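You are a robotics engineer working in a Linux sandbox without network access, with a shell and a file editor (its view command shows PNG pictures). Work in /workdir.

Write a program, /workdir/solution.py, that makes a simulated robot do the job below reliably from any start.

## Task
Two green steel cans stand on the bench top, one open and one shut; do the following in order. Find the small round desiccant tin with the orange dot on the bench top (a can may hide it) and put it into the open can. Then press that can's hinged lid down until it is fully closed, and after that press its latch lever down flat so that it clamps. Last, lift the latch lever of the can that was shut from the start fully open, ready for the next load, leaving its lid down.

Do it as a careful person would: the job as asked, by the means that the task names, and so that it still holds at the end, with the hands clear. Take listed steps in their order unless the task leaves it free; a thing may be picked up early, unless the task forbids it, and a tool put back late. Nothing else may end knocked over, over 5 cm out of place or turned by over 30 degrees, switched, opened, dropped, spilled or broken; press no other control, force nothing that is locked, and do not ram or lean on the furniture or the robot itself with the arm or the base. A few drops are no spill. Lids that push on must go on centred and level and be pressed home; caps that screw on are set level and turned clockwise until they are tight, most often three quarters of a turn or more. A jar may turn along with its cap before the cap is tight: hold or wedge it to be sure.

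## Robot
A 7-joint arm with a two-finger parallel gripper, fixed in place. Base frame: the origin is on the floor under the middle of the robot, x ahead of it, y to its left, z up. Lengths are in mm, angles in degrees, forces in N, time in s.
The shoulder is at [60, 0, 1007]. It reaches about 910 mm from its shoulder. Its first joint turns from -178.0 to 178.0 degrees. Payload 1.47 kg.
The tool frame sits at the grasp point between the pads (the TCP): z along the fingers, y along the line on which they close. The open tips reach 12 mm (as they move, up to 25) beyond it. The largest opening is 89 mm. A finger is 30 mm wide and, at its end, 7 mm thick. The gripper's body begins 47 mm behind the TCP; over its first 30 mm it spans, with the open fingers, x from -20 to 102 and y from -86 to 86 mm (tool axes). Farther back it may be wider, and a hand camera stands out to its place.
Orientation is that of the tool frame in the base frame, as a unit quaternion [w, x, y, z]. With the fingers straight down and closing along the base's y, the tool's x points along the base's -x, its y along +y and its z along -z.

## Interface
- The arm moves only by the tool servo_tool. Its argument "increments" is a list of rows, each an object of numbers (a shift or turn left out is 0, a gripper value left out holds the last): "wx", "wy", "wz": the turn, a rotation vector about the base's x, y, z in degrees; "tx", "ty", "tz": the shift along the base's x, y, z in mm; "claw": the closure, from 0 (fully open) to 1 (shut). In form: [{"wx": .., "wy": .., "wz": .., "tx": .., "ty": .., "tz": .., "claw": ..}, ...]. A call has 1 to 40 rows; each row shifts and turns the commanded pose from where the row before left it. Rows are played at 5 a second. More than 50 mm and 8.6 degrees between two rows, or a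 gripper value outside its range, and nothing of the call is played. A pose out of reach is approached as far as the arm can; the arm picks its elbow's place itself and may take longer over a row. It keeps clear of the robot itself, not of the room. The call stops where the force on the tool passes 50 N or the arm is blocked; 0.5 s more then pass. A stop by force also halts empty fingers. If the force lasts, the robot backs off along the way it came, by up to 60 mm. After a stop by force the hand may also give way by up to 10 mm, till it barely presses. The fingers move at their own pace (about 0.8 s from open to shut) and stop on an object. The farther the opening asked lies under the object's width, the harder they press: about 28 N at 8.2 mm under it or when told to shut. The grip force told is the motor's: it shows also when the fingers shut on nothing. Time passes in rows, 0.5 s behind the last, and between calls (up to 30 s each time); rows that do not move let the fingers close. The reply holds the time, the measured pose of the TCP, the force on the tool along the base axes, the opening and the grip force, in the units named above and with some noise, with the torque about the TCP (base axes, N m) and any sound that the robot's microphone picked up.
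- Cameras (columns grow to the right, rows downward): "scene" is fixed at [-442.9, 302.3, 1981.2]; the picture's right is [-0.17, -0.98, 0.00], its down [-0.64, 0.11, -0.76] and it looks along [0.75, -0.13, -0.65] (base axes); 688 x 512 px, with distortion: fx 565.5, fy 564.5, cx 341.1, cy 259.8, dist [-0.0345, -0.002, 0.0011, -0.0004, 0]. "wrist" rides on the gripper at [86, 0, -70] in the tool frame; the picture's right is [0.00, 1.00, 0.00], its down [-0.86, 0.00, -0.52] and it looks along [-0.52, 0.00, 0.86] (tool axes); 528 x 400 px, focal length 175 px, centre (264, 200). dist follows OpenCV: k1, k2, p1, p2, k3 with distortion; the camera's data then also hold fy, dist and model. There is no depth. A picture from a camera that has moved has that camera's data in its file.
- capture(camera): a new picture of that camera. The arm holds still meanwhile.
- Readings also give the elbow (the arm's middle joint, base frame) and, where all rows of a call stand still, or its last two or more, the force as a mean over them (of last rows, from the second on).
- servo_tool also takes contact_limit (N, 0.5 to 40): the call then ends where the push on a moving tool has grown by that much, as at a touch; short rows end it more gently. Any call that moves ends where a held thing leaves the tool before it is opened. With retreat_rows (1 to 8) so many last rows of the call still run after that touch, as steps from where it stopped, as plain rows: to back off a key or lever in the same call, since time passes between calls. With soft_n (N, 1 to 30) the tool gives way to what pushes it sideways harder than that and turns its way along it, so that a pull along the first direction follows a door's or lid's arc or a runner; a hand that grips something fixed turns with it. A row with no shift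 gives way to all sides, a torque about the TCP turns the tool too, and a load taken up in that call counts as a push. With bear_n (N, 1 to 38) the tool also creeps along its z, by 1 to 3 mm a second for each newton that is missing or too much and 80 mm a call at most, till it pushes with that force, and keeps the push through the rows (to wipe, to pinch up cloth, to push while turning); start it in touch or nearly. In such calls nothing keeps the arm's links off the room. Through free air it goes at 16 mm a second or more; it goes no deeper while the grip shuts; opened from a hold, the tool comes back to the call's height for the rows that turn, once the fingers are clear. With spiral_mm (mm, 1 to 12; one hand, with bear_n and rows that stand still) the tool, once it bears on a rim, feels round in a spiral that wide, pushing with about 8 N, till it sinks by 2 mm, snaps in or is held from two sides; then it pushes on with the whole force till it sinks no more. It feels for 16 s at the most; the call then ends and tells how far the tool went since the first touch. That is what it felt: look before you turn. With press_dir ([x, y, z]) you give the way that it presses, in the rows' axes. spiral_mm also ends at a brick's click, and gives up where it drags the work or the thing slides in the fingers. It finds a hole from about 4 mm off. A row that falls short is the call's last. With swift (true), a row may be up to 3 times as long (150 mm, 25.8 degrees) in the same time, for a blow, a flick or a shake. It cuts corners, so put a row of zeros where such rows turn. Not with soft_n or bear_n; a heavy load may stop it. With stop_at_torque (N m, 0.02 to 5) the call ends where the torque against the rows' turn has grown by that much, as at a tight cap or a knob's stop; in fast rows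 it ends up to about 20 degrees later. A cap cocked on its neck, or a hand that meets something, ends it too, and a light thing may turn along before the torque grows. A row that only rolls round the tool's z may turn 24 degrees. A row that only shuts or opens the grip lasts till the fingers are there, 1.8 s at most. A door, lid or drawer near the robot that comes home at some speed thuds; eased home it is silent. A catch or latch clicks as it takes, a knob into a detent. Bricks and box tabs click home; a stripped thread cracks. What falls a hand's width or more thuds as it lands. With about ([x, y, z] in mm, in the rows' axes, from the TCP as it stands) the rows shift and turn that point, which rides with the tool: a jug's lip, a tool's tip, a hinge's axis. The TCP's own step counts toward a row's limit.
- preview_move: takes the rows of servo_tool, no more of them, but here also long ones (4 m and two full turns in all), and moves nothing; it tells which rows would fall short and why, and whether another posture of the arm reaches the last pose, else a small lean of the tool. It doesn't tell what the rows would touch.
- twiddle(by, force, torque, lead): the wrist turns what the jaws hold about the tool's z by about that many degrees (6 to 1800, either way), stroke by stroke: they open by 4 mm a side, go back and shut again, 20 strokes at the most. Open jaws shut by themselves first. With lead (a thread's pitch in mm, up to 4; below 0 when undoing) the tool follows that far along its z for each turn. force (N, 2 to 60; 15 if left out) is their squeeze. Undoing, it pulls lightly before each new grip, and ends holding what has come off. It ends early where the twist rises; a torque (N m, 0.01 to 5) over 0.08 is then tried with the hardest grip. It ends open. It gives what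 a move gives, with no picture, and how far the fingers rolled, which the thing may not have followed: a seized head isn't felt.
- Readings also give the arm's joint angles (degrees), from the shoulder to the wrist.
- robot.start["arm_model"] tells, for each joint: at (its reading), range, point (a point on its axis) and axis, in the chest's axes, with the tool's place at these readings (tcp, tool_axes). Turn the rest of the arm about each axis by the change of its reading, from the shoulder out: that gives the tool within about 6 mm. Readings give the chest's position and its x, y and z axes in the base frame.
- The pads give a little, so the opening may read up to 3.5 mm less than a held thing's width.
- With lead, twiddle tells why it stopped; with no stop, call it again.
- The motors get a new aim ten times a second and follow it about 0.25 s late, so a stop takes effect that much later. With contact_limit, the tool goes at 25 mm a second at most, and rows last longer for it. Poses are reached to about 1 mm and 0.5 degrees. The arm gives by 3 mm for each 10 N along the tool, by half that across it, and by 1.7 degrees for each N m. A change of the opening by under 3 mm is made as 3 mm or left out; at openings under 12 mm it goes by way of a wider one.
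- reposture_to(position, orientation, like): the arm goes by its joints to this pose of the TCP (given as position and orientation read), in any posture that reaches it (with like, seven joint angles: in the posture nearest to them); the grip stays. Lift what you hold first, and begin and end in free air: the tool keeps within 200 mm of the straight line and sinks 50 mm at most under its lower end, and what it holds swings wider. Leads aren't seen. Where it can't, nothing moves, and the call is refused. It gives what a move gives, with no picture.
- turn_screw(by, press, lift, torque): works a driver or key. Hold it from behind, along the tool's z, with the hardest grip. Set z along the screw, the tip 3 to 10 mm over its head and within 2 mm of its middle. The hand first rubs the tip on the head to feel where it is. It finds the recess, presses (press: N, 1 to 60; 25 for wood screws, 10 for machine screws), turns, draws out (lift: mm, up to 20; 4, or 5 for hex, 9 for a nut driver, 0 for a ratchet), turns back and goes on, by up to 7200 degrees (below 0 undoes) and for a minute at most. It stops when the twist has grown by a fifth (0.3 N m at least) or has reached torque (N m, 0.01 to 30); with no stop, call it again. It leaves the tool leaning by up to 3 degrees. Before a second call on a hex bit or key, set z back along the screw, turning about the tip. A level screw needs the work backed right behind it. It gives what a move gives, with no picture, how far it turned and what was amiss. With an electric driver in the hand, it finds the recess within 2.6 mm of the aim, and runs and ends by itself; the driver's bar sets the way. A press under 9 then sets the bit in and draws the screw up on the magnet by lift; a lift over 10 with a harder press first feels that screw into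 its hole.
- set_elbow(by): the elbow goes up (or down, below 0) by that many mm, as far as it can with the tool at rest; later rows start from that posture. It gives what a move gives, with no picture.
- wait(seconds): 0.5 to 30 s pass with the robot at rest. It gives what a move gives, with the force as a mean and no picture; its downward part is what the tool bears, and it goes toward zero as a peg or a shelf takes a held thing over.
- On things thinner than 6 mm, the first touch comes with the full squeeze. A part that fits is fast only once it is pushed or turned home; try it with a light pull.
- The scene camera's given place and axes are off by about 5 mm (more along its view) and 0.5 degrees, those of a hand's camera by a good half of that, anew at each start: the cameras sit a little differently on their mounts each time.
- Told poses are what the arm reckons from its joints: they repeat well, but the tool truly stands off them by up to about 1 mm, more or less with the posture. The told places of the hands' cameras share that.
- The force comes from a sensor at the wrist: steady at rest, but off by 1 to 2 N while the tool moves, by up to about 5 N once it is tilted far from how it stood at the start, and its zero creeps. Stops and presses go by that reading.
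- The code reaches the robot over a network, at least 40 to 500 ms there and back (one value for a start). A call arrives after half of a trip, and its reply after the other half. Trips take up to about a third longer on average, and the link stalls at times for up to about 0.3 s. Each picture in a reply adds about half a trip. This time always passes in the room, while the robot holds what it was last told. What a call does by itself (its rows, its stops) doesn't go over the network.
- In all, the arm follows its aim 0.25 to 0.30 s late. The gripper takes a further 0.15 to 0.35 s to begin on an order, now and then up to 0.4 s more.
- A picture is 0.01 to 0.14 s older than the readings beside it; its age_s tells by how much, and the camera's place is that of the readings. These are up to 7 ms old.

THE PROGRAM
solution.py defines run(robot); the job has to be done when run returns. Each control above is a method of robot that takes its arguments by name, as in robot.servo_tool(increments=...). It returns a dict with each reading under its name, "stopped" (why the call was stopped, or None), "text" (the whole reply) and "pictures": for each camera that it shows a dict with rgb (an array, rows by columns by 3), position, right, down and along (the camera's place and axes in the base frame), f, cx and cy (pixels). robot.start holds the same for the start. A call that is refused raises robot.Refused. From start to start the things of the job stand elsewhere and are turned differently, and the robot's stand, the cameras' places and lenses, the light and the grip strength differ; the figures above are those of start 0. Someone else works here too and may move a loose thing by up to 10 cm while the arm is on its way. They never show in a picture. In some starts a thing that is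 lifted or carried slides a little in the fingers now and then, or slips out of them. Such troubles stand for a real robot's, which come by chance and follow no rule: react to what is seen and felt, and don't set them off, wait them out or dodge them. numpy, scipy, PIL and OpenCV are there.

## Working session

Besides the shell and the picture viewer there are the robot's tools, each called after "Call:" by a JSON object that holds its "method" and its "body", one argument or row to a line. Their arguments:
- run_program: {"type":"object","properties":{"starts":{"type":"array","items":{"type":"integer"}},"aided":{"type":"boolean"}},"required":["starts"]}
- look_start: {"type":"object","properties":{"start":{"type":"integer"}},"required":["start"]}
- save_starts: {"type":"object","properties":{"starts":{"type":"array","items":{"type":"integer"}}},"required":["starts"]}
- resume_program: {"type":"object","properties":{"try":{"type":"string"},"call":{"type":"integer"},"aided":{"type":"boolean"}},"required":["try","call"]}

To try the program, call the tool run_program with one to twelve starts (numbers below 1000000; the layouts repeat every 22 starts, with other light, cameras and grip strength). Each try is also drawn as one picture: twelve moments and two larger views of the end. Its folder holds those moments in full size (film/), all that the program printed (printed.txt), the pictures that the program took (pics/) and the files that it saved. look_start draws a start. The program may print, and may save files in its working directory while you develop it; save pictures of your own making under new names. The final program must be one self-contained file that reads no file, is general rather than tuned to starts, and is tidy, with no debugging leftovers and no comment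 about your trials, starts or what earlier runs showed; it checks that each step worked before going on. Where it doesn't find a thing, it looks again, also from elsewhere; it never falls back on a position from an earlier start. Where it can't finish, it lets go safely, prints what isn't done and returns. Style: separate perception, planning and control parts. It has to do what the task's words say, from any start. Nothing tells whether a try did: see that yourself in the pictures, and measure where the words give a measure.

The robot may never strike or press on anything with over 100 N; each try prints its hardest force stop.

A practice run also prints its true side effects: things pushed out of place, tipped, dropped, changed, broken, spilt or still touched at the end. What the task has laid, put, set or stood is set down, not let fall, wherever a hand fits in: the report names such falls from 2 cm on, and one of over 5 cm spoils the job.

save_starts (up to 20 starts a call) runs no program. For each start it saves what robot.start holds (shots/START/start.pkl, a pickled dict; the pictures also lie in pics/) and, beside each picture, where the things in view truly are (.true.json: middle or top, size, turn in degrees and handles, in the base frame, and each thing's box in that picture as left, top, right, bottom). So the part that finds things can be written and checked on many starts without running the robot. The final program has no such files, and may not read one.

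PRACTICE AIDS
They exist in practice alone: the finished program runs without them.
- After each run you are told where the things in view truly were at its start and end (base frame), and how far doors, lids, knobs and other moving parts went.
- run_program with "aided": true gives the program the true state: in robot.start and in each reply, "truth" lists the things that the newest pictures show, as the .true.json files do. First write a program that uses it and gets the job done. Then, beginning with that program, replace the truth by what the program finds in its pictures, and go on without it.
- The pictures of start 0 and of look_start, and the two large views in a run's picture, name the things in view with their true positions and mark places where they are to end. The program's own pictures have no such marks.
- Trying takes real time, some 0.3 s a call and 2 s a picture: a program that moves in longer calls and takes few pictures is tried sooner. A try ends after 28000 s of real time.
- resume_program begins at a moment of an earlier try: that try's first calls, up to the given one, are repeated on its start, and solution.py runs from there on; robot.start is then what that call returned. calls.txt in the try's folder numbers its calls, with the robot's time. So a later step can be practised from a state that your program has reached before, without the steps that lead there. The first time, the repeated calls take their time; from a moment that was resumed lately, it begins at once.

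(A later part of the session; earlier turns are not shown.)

Call:
{"method": "run_program", "body": {
  "starts": [154,155,156,157,158,159,160,161,162,163,164]
}}

```text
start 154: the program ran to its end; ended at 213 s after 117 calls; force stops 0; side effects: none; picture: runs/034_start154/film.png
truly, at the start (base frame, mm): orange-dot desiccant tin middle [778.0, 181.0, 887.0], turned -72.0 degrees; can lid middle [323.0, 163.0, 1209.0], turned to 103.0 degrees (shut 0.0, open 103.0); can latch middle [304.0, 138.0, 1401.0], turned to 70.0 degrees (shut 0.0, open 70.0); can latch middle [255.0, 538.0, 1022.0], turned to -0.0 degrees (shut 0.0, open 70.0); waiting unmarked steel can middle [440.0, 319.0, 971.0], turned -37.0 degrees
truly, at the end (base frame, mm): can lid middle [437.0, 316.0, 1066.0], turned to -0.0 degrees (shut 0.0, open 103.0); can latch middle [229.0, 512.0, 1054.0], turned to 70.0 degrees (shut 0.0, open 70.0); can lid middle [366.0, 649.0, 1066.0], turned to -0.0 degrees (shut 0.0, open 103.0); lot 2210 steel can middle [365.0, 647.0, 971.0], turned 135.0 degrees; waiting unmarked steel can middle [439.0, 318.0, 971.0], turned -37.0 degrees; bench scale tare button middle [135.0, 871.0, 944.0], slid to -0.0 (shut 0.0, open 2.0)
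truly, parts that move: can lid turns from 0 (shut) to 103 (open) degrees: 103 at the start, -0 to 103 on the way, -0 at the end; can latch turns from 0 (shut) to 70 (open) degrees: 70 at the start, 70 to 70 on the way, 70 at the end; can latch turns from 0 (shut) to 70 (open) degrees: -0 at the start, -0 to 70 on the way, 70 at the end; can lid turns from 0 (shut) to 103 (open) degrees: 103 at the start, 103 to 103 on the way, 103 at the end; can lid turns from 0 (shut) to 103 (open) degrees: -0 at the start, -0 to 0.5 on the way, -0 at the end; bench scale tare button slides from 0 (shut) to 2 (open) mm: -0 at the start, -0 to -0 on the way, -0 at the end; right bench drawer slides from 0 (shut) to 360 (open) mm: 0 at the start, 0 to 0 on the way, 0 at the end; can latch turns from 0 (shut) to 70 (open) degrees: 68.8 at the start, 68.8 to 68.8 on the way, 68.8 at the end
The job is done.
refused 1

start 155: the program ran to its end; ended at 180 s after 92 calls; force stops 0; side effects: none; picture: runs/034_start155/film.png
truly, at the start (base frame, mm): orange-dot desiccant tin middle [793.0, -10.0, 887.0], turned 95.0 degrees; waiting unmarked steel can top [431.0, 204.0, 883.0], turned -175.0 degrees; can lid middle [413.0, 393.0, 1209.0], turned to 103.0 degrees (shut 0.0, open 103.0); can latch middle [410.0, 425.0, 1401.0], turned to 70.0 degrees (shut 0.0, open 70.0); can latch middle [184.0, 467.0, 1022.0], turned to -0.0 degrees (shut 0.0, open 70.0); waiting unmarked steel can middle [432.0, 199.0, 971.0], turned -175.0 degrees
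truly, at the end (base frame, mm): can lid middle [431.0, 202.0, 1066.0], turned to -0.0 degrees (shut 0.0, open 103.0); can latch middle [446.0, 45.0, 1022.0], turned to -0.0 degrees (shut 0.0, open 70.0); can latch middle [158.0, 441.0, 1054.0], turned to 70.0 degrees (shut 0.0, open 70.0); can lid middle [296.0, 579.0, 1066.0], turned to -0.0 degrees (shut 0.0, open 103.0); lot 2210 steel can middle [294.0, 577.0, 971.0], turned 135.0 degrees
truly, parts that move: can lid turns from 0 (shut) to 103 (open) degrees: 103 at the start, -0 to 103 on the way, -0 at the end; can latch turns from 0 (shut) to 70 (open) degrees: 70 at the start, 70 to 70 on the way, 70 at the end; can latch turns from 0 (shut) to 70 (open) degrees: -0 at the start, -0 to 70 on the way, 70 at the end; can lid turns from 0 (shut) to 103 (open) degrees: 103 at the start, -0 to 103 on the way, -0 at the end; can lid turns from 0 (shut) to 103 (open) degrees: -0 at the start, -0 to 0.6 on the way, -0 at the end; reset button slides from 0 (shut) to 4 (open) mm: -0 at the start, -0 to -0 on the way, -0 at the end; tray belt start button slides from 0 (shut) to 4 (open) mm: -0 at the start, -0 to -0 on the way, -0 at the end; can latch turns from 0 (shut) to 70 (open) degrees: 70 at the start, 70 to 70 on the way, 70 at the end
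The job is done.
refused 1

start 156: the program ran to its end; ended at 232 s after 136 calls; force stops 0; side effects: none; picture: runs/034_start156/film.png
truly, at the start (base frame, mm): orange-dot desiccant tin middle [668.0, -12.0, 887.0], turned 76.0 degrees; can lid middle [562.0, -27.0, 1209.0], turned to 103.0 degrees (shut 0.0, open 103.0); can latch middle [583.0, -50.0, 1401.0], turned to 70.0 degrees (shut 0.0, open 70.0); can latch middle [220.0, 432.0, 1022.0], turned to -0.0 degrees (shut 0.0, open 70.0); waiting unmarked steel can middle [431.0, 118.0, 971.0], turned 42.0 degrees
truly, at the end (base frame, mm): can lid middle [433.0, 116.0, 1066.0], turned to -0.0 degrees (shut 0.0, open 103.0); can latch middle [327.0, 233.0, 1022.0], turned to -0.0 degrees (shut 0.0, open 70.0); can latch middle [193.0, 407.0, 1053.0], turned to 68.4 degrees (shut 0.0, open 70.0); can lid middle [331.0, 544.0, 1066.0], turned to -0.0 degrees (shut 0.0, open 103.0); lot 2210 steel can middle [329.0, 542.0, 971.0], turned 135.0 degrees; waiting unmarked steel can middle [431.0, 118.0, 971.0], turned 42.0 degrees
truly, parts that move: can lid turns from 0 (shut) to 103 (open) degrees: 103 at the start, -0 to 103 on the way, -0 at the end; can latch turns from 0 (shut) to 70 (open) degrees: 70 at the start, 70 to 70 on the way, 70 at the end; can latch turns from 0 (shut) to 70 (open) degrees: -0 at the start, -0 to -0 on the way, 0 at the end; can lid turns from 0 (shut) to 103 (open) degrees: 103 at the start, -0 to 103 on the way, -0 at the end; can lid turns from 0 (shut) to 103 (open) degrees: -0 at the start, -0 to -0 on the way, -0 at the end; right bench drawer slides from 0 (shut) to 360 (open) mm: 0 at the start, 0 to 0 on the way, 0 at the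 end; reset button slides from 0 (shut) to 4 (open) mm: -0 at the start, -0 to -0 on the way, -0 at the end; can latch turns from 0 (shut) to 70 (open) degrees: 68.4 at the start, 68.4 to 68.4 on the way, 68.4 at the end
While lifting the other can's latch lever: the lever is seen only 0 degrees open
While swinging the lever: the fingers met something at the lever
While lifting the other can's latch lever: the lever is seen only 46 degrees open
The job is done.
refused 0

start 157: the program ran to its end; ended at 265 s after 154 calls; force stops 0; side effects: none; picture: runs/034_start157/film.png
truly, at the start (base frame, mm): orange-dot desiccant tin middle [551.0, -624.0, 887.0], turned -141.0 degrees; can lid middle [475.0, -286.0, 1066.0], turned to -0.0 degrees (shut 0.0, open 103.0); can latch middle [555.0, -422.0, 1022.0], turned to 0.0 degrees (shut 0.0, open 70.0); can latch middle [510.0, 200.0, 1022.0], turned to -0.0 degrees (shut 0.0, open 70.0); waiting unmarked steel can middle [476.0, -289.0, 971.0], turned -150.0 degrees; can lid middle [668.0, 200.0, 1066.0], turned to -0.0 degrees (shut 0.0, open 103.0)
truly, at the end (base frame, mm): can lid middle [474.0, -286.0, 1066.0], turned to -0.0 degrees (shut 0.0, open 103.0); can latch middle [553.0, -422.0, 1022.0], turned to -0.0 degrees (shut 0.0, open 70.0); can latch middle [474.0, 200.0, 1054.0], turned to 70.0 degrees (shut 0.0, open 70.0); can lid middle [668.0, 200.0, 1066.0], turned to -0.0 degrees (shut 0.0, open 103.0); lot 2210 steel can middle [666.0, 200.0, 971.0], turned 90.0 degrees
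truly, parts that move: can lid turns from 0 (shut) to 103 (open) degrees: -0 at the start, -0 to -0 on the way, -0 at the end; can latch turns from 0 (shut) to 70 (open) degrees: 0 at the start, 0 to 70 on the way, 70 at the end; can latch turns from 0 (shut) to 70 (open) degrees: -0 at the start, -0 to 70 on the way, 70 at the end; can lid turns from 0 (shut) to 103 (open) degrees: -0 at the start, -0 to 0.5 on the way, -0 at the end; can lid turns from 0 (shut) to 103 (open) degrees: -0 at the start, -0 to 103 on the way, -0 at the end; bench scale tare button slides from 0 (shut) to 2 (open) mm: -0 at the start, -0 to -0 on the way, -0 at the end; can latch turns from 0 (shut) to 70 (open) degrees: 70 at the start, 70 to 70 on the way, 70 at the end; can latch turns from 0 (shut) to 70 (open) degrees: 70 at the start, 70 to 70 on the way, 70 at the end
The job is done.
refused 0

start 158: the program ran to its end; ended at 205 s after 123 calls; force stops 0; side effects: none; picture: runs/034_start158/film.png
truly, at the start (base frame, mm): orange-dot desiccant tin middle [741.0, -222.0, 887.0], turned 14.0 degrees; waiting unmarked steel can top [418.0, 132.0, 883.0], turned -137.0 degrees; can lid middle [289.0, 272.0, 1209.0], turned to 103.0 degrees (shut 0.0, open 103.0); can latch middle [267.0, 295.0, 1401.0], turned to 70.0 degrees (shut 0.0, open 70.0); can latch middle [220.0, 432.0, 1022.0], turned to -0.0 degrees (shut 0.0, open 70.0); waiting unmarked steel can middle [421.0, 129.0, 971.0], turned -137.0 degrees
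truly, at the end (base frame, mm): can lid middle [418.0, 130.0, 1066.0], turned to -0.0 degrees (shut 0.0, open 103.0); can latch middle [524.0, 13.0, 1022.0], turned to -0.0 degrees (shut 0.0, open 70.0); can latch middle [193.0, 407.0, 1054.0], turned to 70.0 degrees (shut 0.0, open 70.0); can lid middle [331.0, 544.0, 1066.0], turned to -0.0 degrees (shut 0.0, open 103.0); lot 2210 steel can middle [329.0, 542.0, 971.0], turned 135.0 degrees; waiting unmarked steel can middle [420.0, 128.0, 971.0], turned -138.0 degrees
truly, parts that move: can lid turns from 0 (shut) to 103 (open) degrees: 103 at the start, -0 to 103 on the way, -0 at the end; can latch turns from 0 (shut) to 70 (open) degrees: 70 at the start, 70 to 70 on the way, 70 at the end; can latch turns from 0 (shut) to 70 (open) degrees: -0 at the start, -0 to 0.1 on the way, 0.1 at the end; can lid turns from 0 (shut) to 103 (open) degrees: 103 at the start, -0 to 103 on the way, -0 at the end; can lid turns from 0 (shut) to 103 (open) degrees: -0 at the start, -0 to -0 on the way, -0 at the end; emergency stop slides from 0 (shut) to 8 (open) mm: 0 at the start, 0 to 0 on the way, 0 at the end; can latch turns from 0 (shut) to 70 (open) degrees: 68.4 at the start, 68.4 to 68.4 on the way, 68.4 at the end; can latch turns from 0 (shut) to 70 (open) degrees: 45.3 at the start, -0 to 45.3 on the way, -0 at the end
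While putting the tin into the open can: the fingers missed the tin
The job is done.
refused 0

start 159: the program ran to its end; ended at 183 s after 100 calls; force stops 0; side effects: none; picture: runs/034_start159/film.png
truly, at the start (base frame, mm): orange-dot desiccant tin middle [594.0, -59.0, 887.0], turned 151.0 degrees; waiting unmarked steel can top [430.0, 192.0, 883.0], turned -86.0 degrees; can lid middle [240.0, 179.0, 1209.0], turned to 103.0 degrees (shut 0.0, open 103.0); can latch middle [208.0, 177.0, 1401.0], turned to 70.0 degrees (shut 0.0, open 70.0); can latch middle [113.0, 538.0, 1022.0], turned to -0.0 degrees (shut 0.0, open 70.0); waiting unmarked steel can middle [434.0, 193.0, 971.0], turned -86.0 degrees; metal frame middle [566.0, 495.0, 1045.0], turned -45.0 degrees; brass cartridge middle [673.0, 235.0, 893.0], turned 48.0 degrees
truly, at the end (base frame, mm): can lid middle [432.0, 192.0, 1066.0], turned to -0.0 degrees (shut 0.0, open 103.0); can latch middle [589.0, 202.0, 1022.0], turned to -0.0 degrees (shut 0.0, open 70.0); can latch middle [87.0, 511.0, 1054.0], turned to 70.0 degrees (shut 0.0, open 70.0); can lid middle [225.0, 649.0, 1066.0], turned to -0.0 degrees (shut 0.0, open 103.0); lot 2210 steel can middle [223.0, 647.0, 971.0], turned 135.0 degrees
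truly, parts that move: can lid turns from 0 (shut) to 103 (open) degrees: 103 at the start, -0 to 103 on the way, -0 at the end; can latch turns from 0 (shut) to 70 (open) degrees: 70 at the start, 70 to 70 on the way, 70 at the end; can latch turns from 0 (shut) to 70 (open) degrees: -0 at the start, -0 to 70 on the way, 70 at the end; can lid turns from 0 (shut) to 103 (open) degrees: 103 at the start, -0 to 103 on the way, -0 at the end; can lid turns from 0 (shut) to 103 (open) degrees: -0 at the start, -0 to 0.4 on the way, -0 at the end; can latch turns from 0 (shut) to 70 (open) degrees: 68.1 at the start, 68.1 to 68.1 on the way, 68.1 at the end; can latch turns from 0 (shut) to 70 (open) degrees: 46.1 at the start, -0 to 46.1 on the way, -0 at the end; reset button slides from 0 (shut) to 4 (open) mm: -0 at the start, -0 to -0 on the way, -0 at the end
While putting the tin into the open can: the fingers missed the tin
The job is done.
refused 0

start 160: the program ran to its end; ended at 175 s after 101 calls; force stops 0; side effects: none; picture: runs/034_start160/film.png
truly, at the start (base frame, mm): orange-dot desiccant tin middle [682.0, 153.0, 887.0], turned 87.0 degrees; waiting unmarked steel can top [470.0, 60.0, 883.0], turned 46.0 degrees; can lid middle [608.0, -72.0, 1209.0], turned to 103.0 degrees (shut 0.0, open 103.0); can latch middle [631.0, -93.0, 1401.0], turned to 70.0 degrees (shut 0.0, open 70.0); can latch middle [255.0, 396.0, 1022.0], turned to -0.0 degrees (shut 0.0, open 70.0); waiting unmarked steel can middle [467.0, 63.0, 971.0], turned 46.0 degrees; metal frame middle [707.0, 354.0, 1045.0], turned -45.0 degrees; brass cartridge middle [631.0, 277.0, 897.0], turned 48.0 degrees
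truly, at the end (base frame, mm): can lid middle [469.0, 61.0, 1066.0], turned to -0.0 degrees (shut 0.0, open 103.0); can latch middle [354.0, 170.0, 1022.0], turned to -0.0 degrees (shut 0.0, open 70.0); can latch middle [229.0, 370.0, 1054.0], turned to 70.0 degrees (shut 0.0, open 70.0); can lid middle [367.0, 508.0, 1066.0], turned to -0.0 degrees (shut 0.0, open 103.0); lot 2210 steel can middle [365.0, 506.0, 971.0], turned 135.0 degrees; bench scale tare button middle [135.0, 729.0, 944.0], slid to -0.0 (shut 0.0, open 2.0); waiting unmarked steel can middle [467.0, 63.0, 971.0], turned 46.0 degrees
truly, parts that move: can lid turns from 0 (shut) to 103 (open) degrees: 103 at the start, -0 to 103 on the way, -0 at the end; can latch turns from 0 (shut) to 70 (open) degrees: 70 at the start, 70 to 70 on the way, 70 at the end; can latch turns from 0 (shut) to 70 (open) degrees: -0 at the start, -0 to -0 on the way, -0 at the end; can lid turns from 0 (shut) to 103 (open) degrees: 103 at the start, -0 to 103 on the way, -0 at the end; can lid turns from 0 (shut) to 103 (open) degrees: -0 at the start, -0 to -0 on the way, -0 at the end; bench scale tare button slides from 0 (shut) to 2 (open) mm: -0 at the start, -0 to -0 on the way, -0 at the end; can latch turns from 0 (shut) to 70 (open) degrees: 68.9 at the start, 68.9 to 68.9 on the way, 68.9 at the end; can latch turns from 0 (shut) to 70 (open) degrees: 44.1 at the start, -0 to 44.1 on the way, -0 at the end
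The job is done.
refused 0

start 161: the program ran to its end; ended at 207 s after 124 calls; force stops 0; side effects: none; picture: runs/034_start161/film.png
truly, at the start (base frame, mm): orange-dot desiccant tin middle [786.0, 180.0, 887.0], turned -26.0 degrees; can lid middle [361.0, 261.0, 1209.0], turned to 103.0 degrees (shut 0.0, open 103.0); can latch middle [338.0, 283.0, 1401.0], turned to 70.0 degrees (shut 0.0, open 70.0); can latch middle [326.0, 396.0, 1022.0], turned to -0.0 degrees (shut 0.0, open 70.0); waiting unmarked steel can middle [504.0, 128.0, 971.0], turned -133.0 degrees
truly, at the end (base frame, mm): can lid middle [501.0, 130.0, 1066.0], turned to -0.0 degrees (shut 0.0, open 103.0); can latch middle [616.0, 22.0, 1022.0], turned to -0.0 degrees (shut 0.0, open 70.0); can latch middle [299.0, 371.0, 1054.0], turned to 70.0 degrees (shut 0.0, open 70.0); can lid middle [437.0, 508.0, 1066.0], turned to -0.0 degrees (shut 0.0, open 103.0); lot 2210 steel can middle [435.0, 506.0, 971.0], turned 135.0 degrees; waiting unmarked steel can middle [503.0, 128.0, 971.0], turned -133.0 degrees
truly, parts that move: can lid turns from 0 (shut) to 103 (open) degrees: 103 at the start, -0 to 103 on the way, -0 at the end; can latch turns from 0 (shut) to 70 (open) degrees: 70 at the start, 70 to 70 on the way, 70 at the end; can latch turns from 0 (shut) to 70 (open) degrees: -0 at the start, -0 to 70 on the way, 70 at the end; can lid turns from 0 (shut) to 103 (open) degrees: 103 at the start, 103 to 103 on the way, 103 at the end; can lid turns from 0 (shut) to 103 (open) degrees: -0 at the start, -0 to 0.4 on the way, -0 at the end; can latch turns from 0 (shut) to 70 (open) degrees: 70 at the start, -0 to 70 on the way, -0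 at the end; right bench drawer slides from 0 (shut) to 360 (open) mm: 0 at the start, 0 to 0 on the way, 0 at the end; can latch turns from 0 (shut) to 70 (open) degrees: 68.1 at the start, 68.1 to 68.1 on the way, 68.1 at the end
The job is done.
refused 0

start 162: the program ran to its end; ended at 203 s after 102 calls; force stops 0; side effects: none; picture: runs/034_start162/film.png
truly, at the start (base frame, mm): orange-dot desiccant tin middle [598.0, -278.0, 887.0], turned -136.0 degrees; waiting unmarked steel can top [575.0, -19.0, 883.0], turned -142.0 degrees; can lid middle [458.0, 132.0, 1209.0], turned to 103.0 degrees (shut 0.0, open 103.0); can latch middle [439.0, 156.0, 1401.0], turned to 70.0 degrees (shut 0.0, open 70.0); can latch middle [610.0, 450.0, 1022.0], turned to -0.0 degrees (shut 0.0, open 70.0); waiting unmarked steel can middle [578.0, -23.0, 971.0], turned -142.0 degrees
truly, at the end (base frame, mm): can lid middle [575.0, -21.0, 1066.0], turned to -0.0 degrees (shut 0.0, open 103.0); can latch middle [672.0, -146.0, 1022.0], turned to -0.0 degrees (shut 0.0, open 70.0); can latch middle [573.0, 450.0, 1054.0], turned to 69.9 degrees (shut 0.0, open 70.0); can lid middle [768.0, 450.0, 1066.0], turned to -0.0 degrees (shut 0.0, open 103.0); lot 2210 steel can middle [765.0, 450.0, 971.0], turned 90.0 degrees; bench scale tare button middle [761.0, 770.0, 944.0], slid to -0.0 (shut 0.0, open 2.0)
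truly, parts that move: can lid turns from 0 (shut) to 103 (open) degrees: 103 at the start, -0 to 103 on the way, -0 at the end; can latch turns from 0 (shut) to 70 (open) degrees: 70 at the start, 70 to 70 on the way, 70 at the end; can latch turns from 0 (shut) to 70 (open) degrees: -0 at the start, -0 to 70 on the way, 69.9 at the end; can lid turns from 0 (shut) to 103 (open) degrees: 103 at the start, -0 to 103 on the way, -0 at the end; can lid turns from 0 (shut) to 103 (open) degrees: -0 at the start, -0 to 0.4 on the way, -0 at the end; can latch turns from 0 (shut) to 70 (open) degrees: 68.5 at the start, 68.5 to 68.5 on the way, 68.5 at the end; right bench drawer slides from 0 (shut) to 360 (open) mm: 0 at the start, 0 to 0 on the way, 0 at the end; can latch turns from 0 (shut) to 70 (open) degrees: 49.6 at the start, -0 to 49.6 on the way, -0 at the end
The job is done.
refused 0

start 163: the program ran to its end; ended at 203 s after 98 calls; force stops 0; side effects: none; picture: runs/034_start163/film.png
truly, at the start (base frame, mm): orange-dot desiccant tin middle [850.0, -98.0, 887.0], turned -4.0 degrees; waiting unmarked steel can top [444.0, 168.0, 883.0], turned -158.0 degrees; can lid middle [371.0, 344.0, 1209.0], turned to 103.0 degrees (shut 0.0, open 103.0); can latch middle [359.0, 373.0, 1401.0], turned to 70.0 degrees (shut 0.0, open 70.0); can latch middle [255.0, 396.0, 1022.0], turned to -0.0 degrees (shut 0.0, open 70.0); waiting unmarked steel can middle [446.0, 164.0, 971.0], turned -158.0 degrees
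truly, at the end (base frame, mm): can lid middle [445.0, 167.0, 1066.0], turned to -0.0 degrees (shut 0.0, open 103.0); can latch middle [505.0, 21.0, 1022.0], turned to -0.0 degrees (shut 0.0, open 70.0); can latch middle [229.0, 370.0, 1054.0], turned to 70.0 degrees (shut 0.0, open 70.0); can lid middle [367.0, 508.0, 1066.0], turned to -0.0 degrees (shut 0.0, open 103.0); lot 2210 steel can middle [365.0, 506.0, 971.0], turned 135.0 degrees; waiting unmarked steel can middle [446.0, 164.0, 971.0], turned -158.0 degrees
truly, parts that move: can lid turns from 0 (shut) to 103 (open) degrees: 103 at the start, -0 to 103 on the way, -0 at the end; can latch turns from 0 (shut) to 70 (open) degrees: 70 at the start, 70 to 70 on the way, 70 at the end; can latch turns from 0 (shut) to 70 (open) degrees: -0 at the start, -0 to 70 on the way, 70 at the end; can lid turns from 0 (shut) to 103 (open) degrees: 103 at the start, -0 to 103 on the way, -0 at the end; can lid turns from 0 (shut) to 103 (open) degrees: -0 at the start, -0 to -0 on the way, -0 at the end; reset button slides from 0 (shut) to 4 (open) mm: -0 at the start, -0 to -0 on the way, -0 at the end; tray belt start button slides from 0 (shut) to 4 (open) mm: -0 at the start, -0 to -0 on the way, -0 at the end; tray belt stop button slides from 0 (shut) to 4 (open) mm: -0 at the start, -0 to -0 on the way, -0 at the end
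The job is done.
refused 0

start 164: the program ran to its end; ended at 192 s after 94 calls; force stops 0; side effects: none; picture: runs/034_start164/film.png
truly, at the start (base frame, mm): orange-dot desiccant tin middle [526.0, -494.0, 887.0], turned -110.0 degrees; can lid middle [527.0, 122.0, 1209.0], turned to 103.0 degrees (shut 0.0, open 103.0); can latch middle [537.0, 152.0, 1401.0], turned to 70.0 degrees (shut 0.0, open 70.0); can latch middle [510.0, 200.0, 1022.0], turned to -0.0 degrees (shut 0.0, open 70.0); waiting unmarked steel can middle [464.0, -62.0, 971.0], turned 161.0 degrees; can lid middle [668.0, 200.0, 1066.0], turned to -0.0 degrees (shut 0.0, open 103.0)
truly, at the end (base frame, mm): can lid middle [465.0, -60.0, 1066.0], turned to -0.0 degrees (shut 0.0, open 103.0); can latch middle [474.0, 200.0, 1054.0], turned to 69.8 degrees (shut 0.0, open 70.0); can lid middle [668.0, 200.0, 1066.0], turned to -0.0 degrees (shut 0.0, open 103.0); lot 2210 steel can middle [665.0, 200.0, 971.0], turned 90.0 degrees; waiting unmarked steel can middle [464.0, -62.0, 971.0], turned 161.0 degrees
truly, parts that move: can lid turns from 0 (shut) to 103 (open) degrees: 103 at the start, -0 to 103 on the way, -0 at the end; can latch turns from 0 (shut) to 70 (open) degrees: 70 at the start, 70 to 70 on the way, 70 at the end; can latch turns from 0 (shut) to 70 (open) degrees: -0 at the start, -0 to 70 on the way, 69.8 at the end; can lid turns from 0 (shut) to 103 (open) degrees: -0 at the start, -0 to 0.1 on the way, -0 at the end; can lid turns from 0 (shut) to 103 (open) degrees: 103 at the start, -0 to 103 on the way, -0 at the end; bench scale tare button slides from 0 (shut) to 2 (open) mm: -0 at the start, -0 to -0 on the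 way, -0 at the end; right bench drawer slides from 0 (shut) to 360 (open) mm: 0 at the start, 0 to 0 on the way, 0 at the end; can latch turns from 0 (shut) to 70 (open) degrees: 69.2 at the start, 69.2 to 69.2 on the way, 69.2 at the end
The job is done.
refused 0
```

```bash
cd /workdir; cat dev/trace.py | head -80; tail -75 runs/034_start156/trace.txt | cut -c1-230
```

```text
# ---- development tracing (not part of the final program)
def _wrap(cls,name,after):
    f=getattr(cls,name)
    def g(self,*a,**k):
        t=_time.process_time();r=f(self,*a,**k);after(self,r,a,_time.process_time()-t);return r
    setattr(cls,name,g)
def _pl(p): return ' '.join((type(p.stroke).__name__,' '.join('%s=%.0f'%(a[:5],b) for a,b in vars(p.variant).items()),'room %.1f score %.0f'%(p.room,p.score),str(p.posture.round().astype(int).tolist()))) if p else None
def _cans(o):
    if not o.tracker: return None
    return ' '.join('%s lid %.0f +-%.1f'%(o.tracker.can(i).place,o.tracker.can(i).lid,o.tracker.doubt(i)) for i in(0,1))+' cam %s'%o.tracker.state[6:9]
_wrap(Planner,'plans',lambda s,r,a,t:log('  plans',len(r),'%.1fs'%t,_pl(r[0] if r else None)))
_wrap(Planner,'adjust',lambda s,r,a,t:log('  adjust',_pl(r)))
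_wrap(Planner,'route',lambda s,r,a,t:(r is None or t>2) and log('  route',r and len(r),'%.1fs'%t))
_wrap(Observer,'find_cans',lambda s,r,a,t:log('  find_cans','%.1fs'%t,len(r),_cans(s)))
_wrap(Observer,'follow_cans',lambda s,r,a,t:log('  follow','%.1fs'%t,'MOVED' if r else '',_cans(s)))
_wrap(Observer,'find_tin',lambda s,r,a,t:log('  find_tin',r,s.tin))
_wrap(Observer,'lever_angle',lambda s,r,a,t:log('  lever',a[1],r))
import pickle as _pickle
_REC=[];_SPY=[None];_count={'wrist':0,'scene':0}
_view=Observer.view
def _v(self,name,picture,posture,opening):
    v=_view(self,name,picture,posture,opening);v.rec=(name,_count[name],posture,opening,v.white);_count[name]+=1;return v
Observer.view=_v
_follow=Observer.follow_cans
def _f(self,views):
    t=self.tracker
    _REC.append(dict(views=[v.rec for v in views],state=t.state.copy(),cov=t.covariance.copy(),shapes=[tuple(map(float,(c.x,c.y,c.yaw,c.lid,c.lever))) for c in t.shapes],bench=(self.bench.frame.origin,self.bench.frame.axes),truth=_SPY[0].truth))
    return _follow(self,views)
Observer.follow_cans=_f
_run=run
def run(robot):
    spy=_SPY[0]=Spy(robot);_run(spy);print('refused',spy.bad)
    _pickle.dump((_REC,{k:v for k,v in robot.start.items() if k!='pictures'}),open('rec.pkl','wb'))
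def print(*a): _b.print(*a);log(*a)
  plans 262 0.3s Look dista=300 eleva=65 azimu=-128 roll=36 dip=23 room 112.2 score 77 [63, -20, -4, 103, 2, 67, -49]
#75 servo t143 [ 295.9  266.5 1068.6] F [0.2 0.4 0.1] op 88.8 0.0 q [53, -17, 13, 120, -25, 90, 66]   []
#76 repos t146 [ 299.3  403.3 1247.4] F [-0.3 -0.7 -0.3] op 88.8 0.1 q [62, -20, -3, 103, 3, 67, -50]  dq 2  []
  follow 1.6s  [433.2 114.4 132.3] lid 0 +-1.4 [ 332.8  545.3 -135. ] lid 0 +-0.7 cam [3.2 2.9 1.4]
  plans 204 0.4s LiftLever lean=61 roll=0 room 12.0 score 61 [101, -40, -14, 160, -88, 43, 104]
#79 servo t149 [ 299.2  403.3 1246.9] F [-0.4 -0.7 -0.3] op 80.0 0.0 q [62, -20, -3, 103, 3, 67, -50]   []
#80 repos t151 [ 264.4  390.8 1194.8] F [-0.6 -0.4  0.3] op 80.0 0.0 q [73, -30, 0, 122, -29, 58, 10]  dq 3  []
#81 repos t153 [ 191.8  401.2 1164.9] F [-0.8 -0.7  0. ] op 80.0 0.1 q [86, -40, 2, 142, -62, 49, 70]  dq 4  []
#82 repos t154 [ 174.7  399.2 1052.3] F [-1.  -0.8  0. ] op 80.0 0.0 q [92, -36, -3, 152, -70, 44, 78]  dq 4  []
#83 repos t156 [ 174.9  387.7 1019.9] F [-0.7 -1.3 -0.2] op 80.0 0.1 q [97, -39, -10, 160, -87, 41, 104]  dq 4  []
  follow 1.5s  [433.8 113.6 132.3] lid 0 +-1.1 [ 333.2  545.8 -135. ] lid 0 +-0.8 cam [3.2 2.9 1.4]
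  adjust LiftLever lean=56 roll=0 room 11.9 score 67 [98, -39, -13, 158, -79, 41, 96]
#86 servo t158 [ 177.5  389.8 1024.5] F [-0.4 -0.9  0.1] op 80.0 0.0 q [98, -39, -13, 158, -79, 40, 96]   []
#87 servo t161 [206.9 418.3 996.4] F [-0.4 -1.   0.2] op 80.0 0.0 q [95, -28, -17, 153, -91, 33, 105]   []
#88 servo t162 [206.7 418.2 996.3] F [-0.9 -1.8  0.7] op 55.9 27.7 q [95, -28, -17, 153, -91, 33, 105]   []
#89 servo t168 [ 173.   386.5 1064.3] F [-1.3 -2.6 -1.7] op 55.9 27.6 q [114, 6, -49, 95, 13, 104, 20]   []
#90 servo t169 [ 173.   386.5 1064.4] F [-2.4 -3.4 -1.9] op 55.9 27.7 q [114, 6, -49, 95, 13, 104, 19]   []
#91 servo t170 [ 173.   386.5 1064.2] F [-2.3 -0.9 -0.3] op 55.9 27.3 q [114, 6, -49, 95, 13, 104, 20]   []
#92 servo t171 [ 174.1  386.4 1064. ] F [0.1 0.4 0.2] op 79.6 0.0 q [114, 6, -49, 95, 13, 104, 19]   []
#93 servo t172 [ 184.3  396.9 1095.5] F [-0.2  0.4  0.2] op 79.6 0.1 q [114, 12, -54, 85, 16, 111, 16]   []
  plans 277 0.2s Look dista=230 eleva=63 azimu=-228 roll=-109 dip=6 room 65.5 score 78 [119, 5, -50, 80, 4, 105, -79]
#94 servo t173 [ 184.4  396.8 1095.5] F [0.  0.3 0.1] op 88.3 0.0 q [114, 12, -54, 85, 16, 111, 16]   []
#95 repos t175 [ 151.1  412.9 1164.7] F [-0.4  0.3  0.1] op 88.3 0.0 q [113, 5, -45, 79, 13, 110, -23]  dq 5  []
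#96 repos t177 [ 184.6  421.6 1155.8] F [-0.1  0.4  0.7] op 88.3 0.0 q [109, 4, -39, 80, 3, 105, -78]  dq 11 like [119.5, 5.2, -50.0, 80.2, 4.4, 105.3, -79.1] to [184.9, 421.4, 1155.9] [-0.0095, 0.2643, 0.9614, -0.0758]  []
  follow 1.6s  [433.9 113.6 132.3] lid 0 +-1.0 [ 333.5  542.8 -134.2] lid 0 +-1.0 cam [3.2 2.9 1.4]
  lever 1 0.0
While lifting the other can's latch lever: the lever is seen only 0 degrees open
  plans 269 0.3s Look dista=289 eleva=52 azimu=-168 roll=-59 dip=15 room 105.5 score 79 [110, 3, -37, 73, -15, 85, -91]
#99 repos t180 [ 263.2  492.8 1256.9] F [-0.5 -0.2 -0.1] op 88.3 0.1 q [108, 3, -35, 73, -14, 85, -91]  dq 1  []
  follow 1.8s  [434.7 114.4 132.2] lid 0 +-0.9 [ 332.1  545.3 -135.2] lid 0 +-0.7 cam [3.4 2.8 1.3]
  plans 229 0.5s LiftLever lean=64 roll=180 room 12.1 score 60 [109, -41, -18, 161, -94, 50, -70]
#102 servo t184 [ 262.8  493.  1257.5] F [-0.4 -0.4 -0.4] op 79.6 0.0 q [108, 3, -35, 73, -14, 85, -91]   []
#103 repos t186 [ 224.6  433.1 1201. ] F [-0.7 -1.   0.2] op 79.6 0.1 q [110, -29, -20, 119, -49, 65, -80]  dq 4  []
#104 repos t187 [ 166.1  410.1 1071.9] F [-0.7 -0.6  0.4] op 79.6 0.0 q [103, -38, -10, 153, -85, 48, -74]  dq 3  []
#105 repos t188 [ 172.8  387.5 1017.5] F [-0.6 -0.4 -0.2] op 79.6 0.0 q [104, -40, -15, 161, -94, 47, -70]  dq 4  []
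  follow 1.6s  [434.6 113.5 132.2] lid 0 +-1.0 [ 333.8  547.2 -135.1] lid 0 +-0.8 cam [3.6 2.6 1.3]
  adjust LiftLever lean=64 roll=180 room 12.1 score 67 [104, -39, -15, 161, -95, 47, -69]
#108 servo t191 [ 175.   388.7 1016.3] F [-0.5 -0.4  0.2] op 79.6 0.0 q [104, -39, -15, 161, -95, 47, -69]   []
#109 servo t194 [199.7 413.9 999.6] F [-0.6 -0.3  0.2] op 79.6 0.1 q [103, -30, -20, 157, -104, 42, -62]  ['stopped in row 4: the force on the tool changed by as much a'] []
While swinging the lever: the fingers met something at the lever
#110 servo t195 [ 175.5  389.1 1017. ] F [-0.4 -0.6  0.1] op 79.6 0.0 q [103, -39, -14, 161, -95, 46, -69]   []
  plans 267 0.2s Look dista=160 eleva=53 azimu=-211 roll=-26 dip=16 room 48.2 score 75 [98, -20, 0, 121, -32, 88, 12]
#111 servo t196 [ 175.6  389.4 1017.1] F [-0.6 -0.5  0. ] op 88.3 0.0 q [103, -39, -14, 161, -95, 46, -69]   []
  route None 0.9s
  route None 0.9s
#112 repos t200 [152.  379.4 967. ] F [-0.5 -0.5  0.1] op 88.3 0.1 q [102, -35, -14, 162, -83, 41, -57]  dq 3  []
#113 repos t201 [ 100.6  446.5 1062. ] F [-0.4 -0.1  0.1] op 88.3 0.1 q [102, -32, -14, 145, -36, 31, -22]  dq 2  []
#114 repos t203 [ 146.5  442.  1105.7] F [-0.6 -0.4  0. ] op 88.3 0.1 q [98, -25, -8, 128, -34, 56, -1]  dq 4  []
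#115 repos t204 [ 118.5  371.8 1099.9] F [-0.2  0.3  0.1] op 88.3 0.1 q [96, -16, 4, 116, -30, 91, 32]  dq 4  []
  follow 1.8s  [433.7 113.4 132.2] lid 0 +-0.9 [ 332.6  545.7 -135.1] lid 0 +-0.9 cam [3.5 2.4 1.1]
  lever 1 46.0
While lifting the other can's latch lever: the lever is seen only 46 degrees open
  plans 245 0.3s Look dista=349 eleva=59 azimu=-152 roll=6 dip=19 room 140.7 score 78 [95, -22, -15, 98, -23, 74, -35]
#118 repos t208 [ 238.2  418.2 1287.9] F [-0.5  0.1  0.2] op 88.3 0.1 q [92, -22, -12, 98, -22, 73, -36]  dq 3  []
  follow 1.9s  [434.  114.1 132.2] lid 0 +-1.0 [ 332.1  545.8 -135.3] lid 0 +-0.9 cam [3.5 2.4 1.1]
  plans 392 0.5s LiftLever lean=60 roll=0 room 16.0 score 78 [92, -26, -11, 126, -14, 69, 41]
#121 servo t212 [ 238.   418.2 1288. ] F [-0.6  0.   0. ] op 79.6 0.1 q [92, -22, -12, 98, -22, 73, -36]   []
#122 repos t215 [ 168.7  383.8 1079.7] F [-0.3 -0.1  0. ] op 79.6 0.1 q [88, -25, -7, 126, -12, 68, 40]  dq 5  []
  follow 1.7s  [434.8 113.6 132.2] lid 0 +-0.9 [ 332.4  545.5 -135.2] lid 0 +-0.6 cam [3.4 2.5 1.1]
  adjust LiftLever lean=60 roll=0 room 16.0 score 80 [88, -26, -8, 126, -12, 68, 39]
#125 servo t217 [ 168.8  383.9 1080. ] F [-0.3  0.   0.1] op 79.6 0.1 q [88, -25, -7, 126, -12, 68, 39]   []
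#126 servo t220 [ 177.3  391.1 1031.2] F [-0.4 -0.5  0.2] op 79.6 0.0 q [86, -23, -8, 132, -13, 60, 39]   []
#127 servo t222 [ 177.4  391.2 1031. ] F [-0.2 -0.1 -0.3] op 55.9 27.6 q [86, -23, -8, 132, -13, 60, 39]   []
#128 servo t225 [ 172.9  387.1 1062.5] F [ 0.7 -3.3  0.3] op 55.9 27.6 q [85, 0, -16, 99, 8, 98, 24]   []
#129 servo t225 [ 172.9  387.1 1062.3] F [ 0.5 -0.9  1.3] op 55.9 27.9 q [85, 0, -16, 99, 8, 98, 24]   []
#130 servo t226 [ 173.2  386.9 1061.7] F [-0.2 -1.   3.2] op 55.9 27.8 q [85, 0, -16, 100, 8, 98, 24]   []
#131 servo t227 [ 172.7  387.2 1060.4] F [0.1 0.3 0.1] op 79.6 0.0 q [85, 1, -16, 100, 8, 98, 24]   []
#132 servo t229 [ 181.6  395.8 1092.5] F [0.1 0.3 0. ] op 79.6 0.0 q [84, 4, -16, 91, 9, 104, 23]   []
  plans 271 0.2s Look dista=164 eleva=61 azimu=-240 roll=-71 dip=26 room 63.6 score 78 [92, -3, -7, 93, -17, 109, -20]
#133 servo t230 [ 181.5  395.9 1092.7] F [-0.4  0.2 -0.1] op 88.3 0.2 q [84, 4, -16, 91, 9, 104, 23]   []
#134 repos t232 [ 172.3  362.9 1131.6] F [-0.3  0.1 -0.3] op 88.3 0.1 q [90, -3, -6, 93, -17, 109, -20]  dq 2  []
  follow 1.9s  [434.6 113.7 132.3] lid 0 +-0.9 [ 331.9  544.9 -135.2] lid 0 +-1.1 cam [3.4 2.5 1.1]
  lever 1 70.0
The job is done.
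refused 0
```

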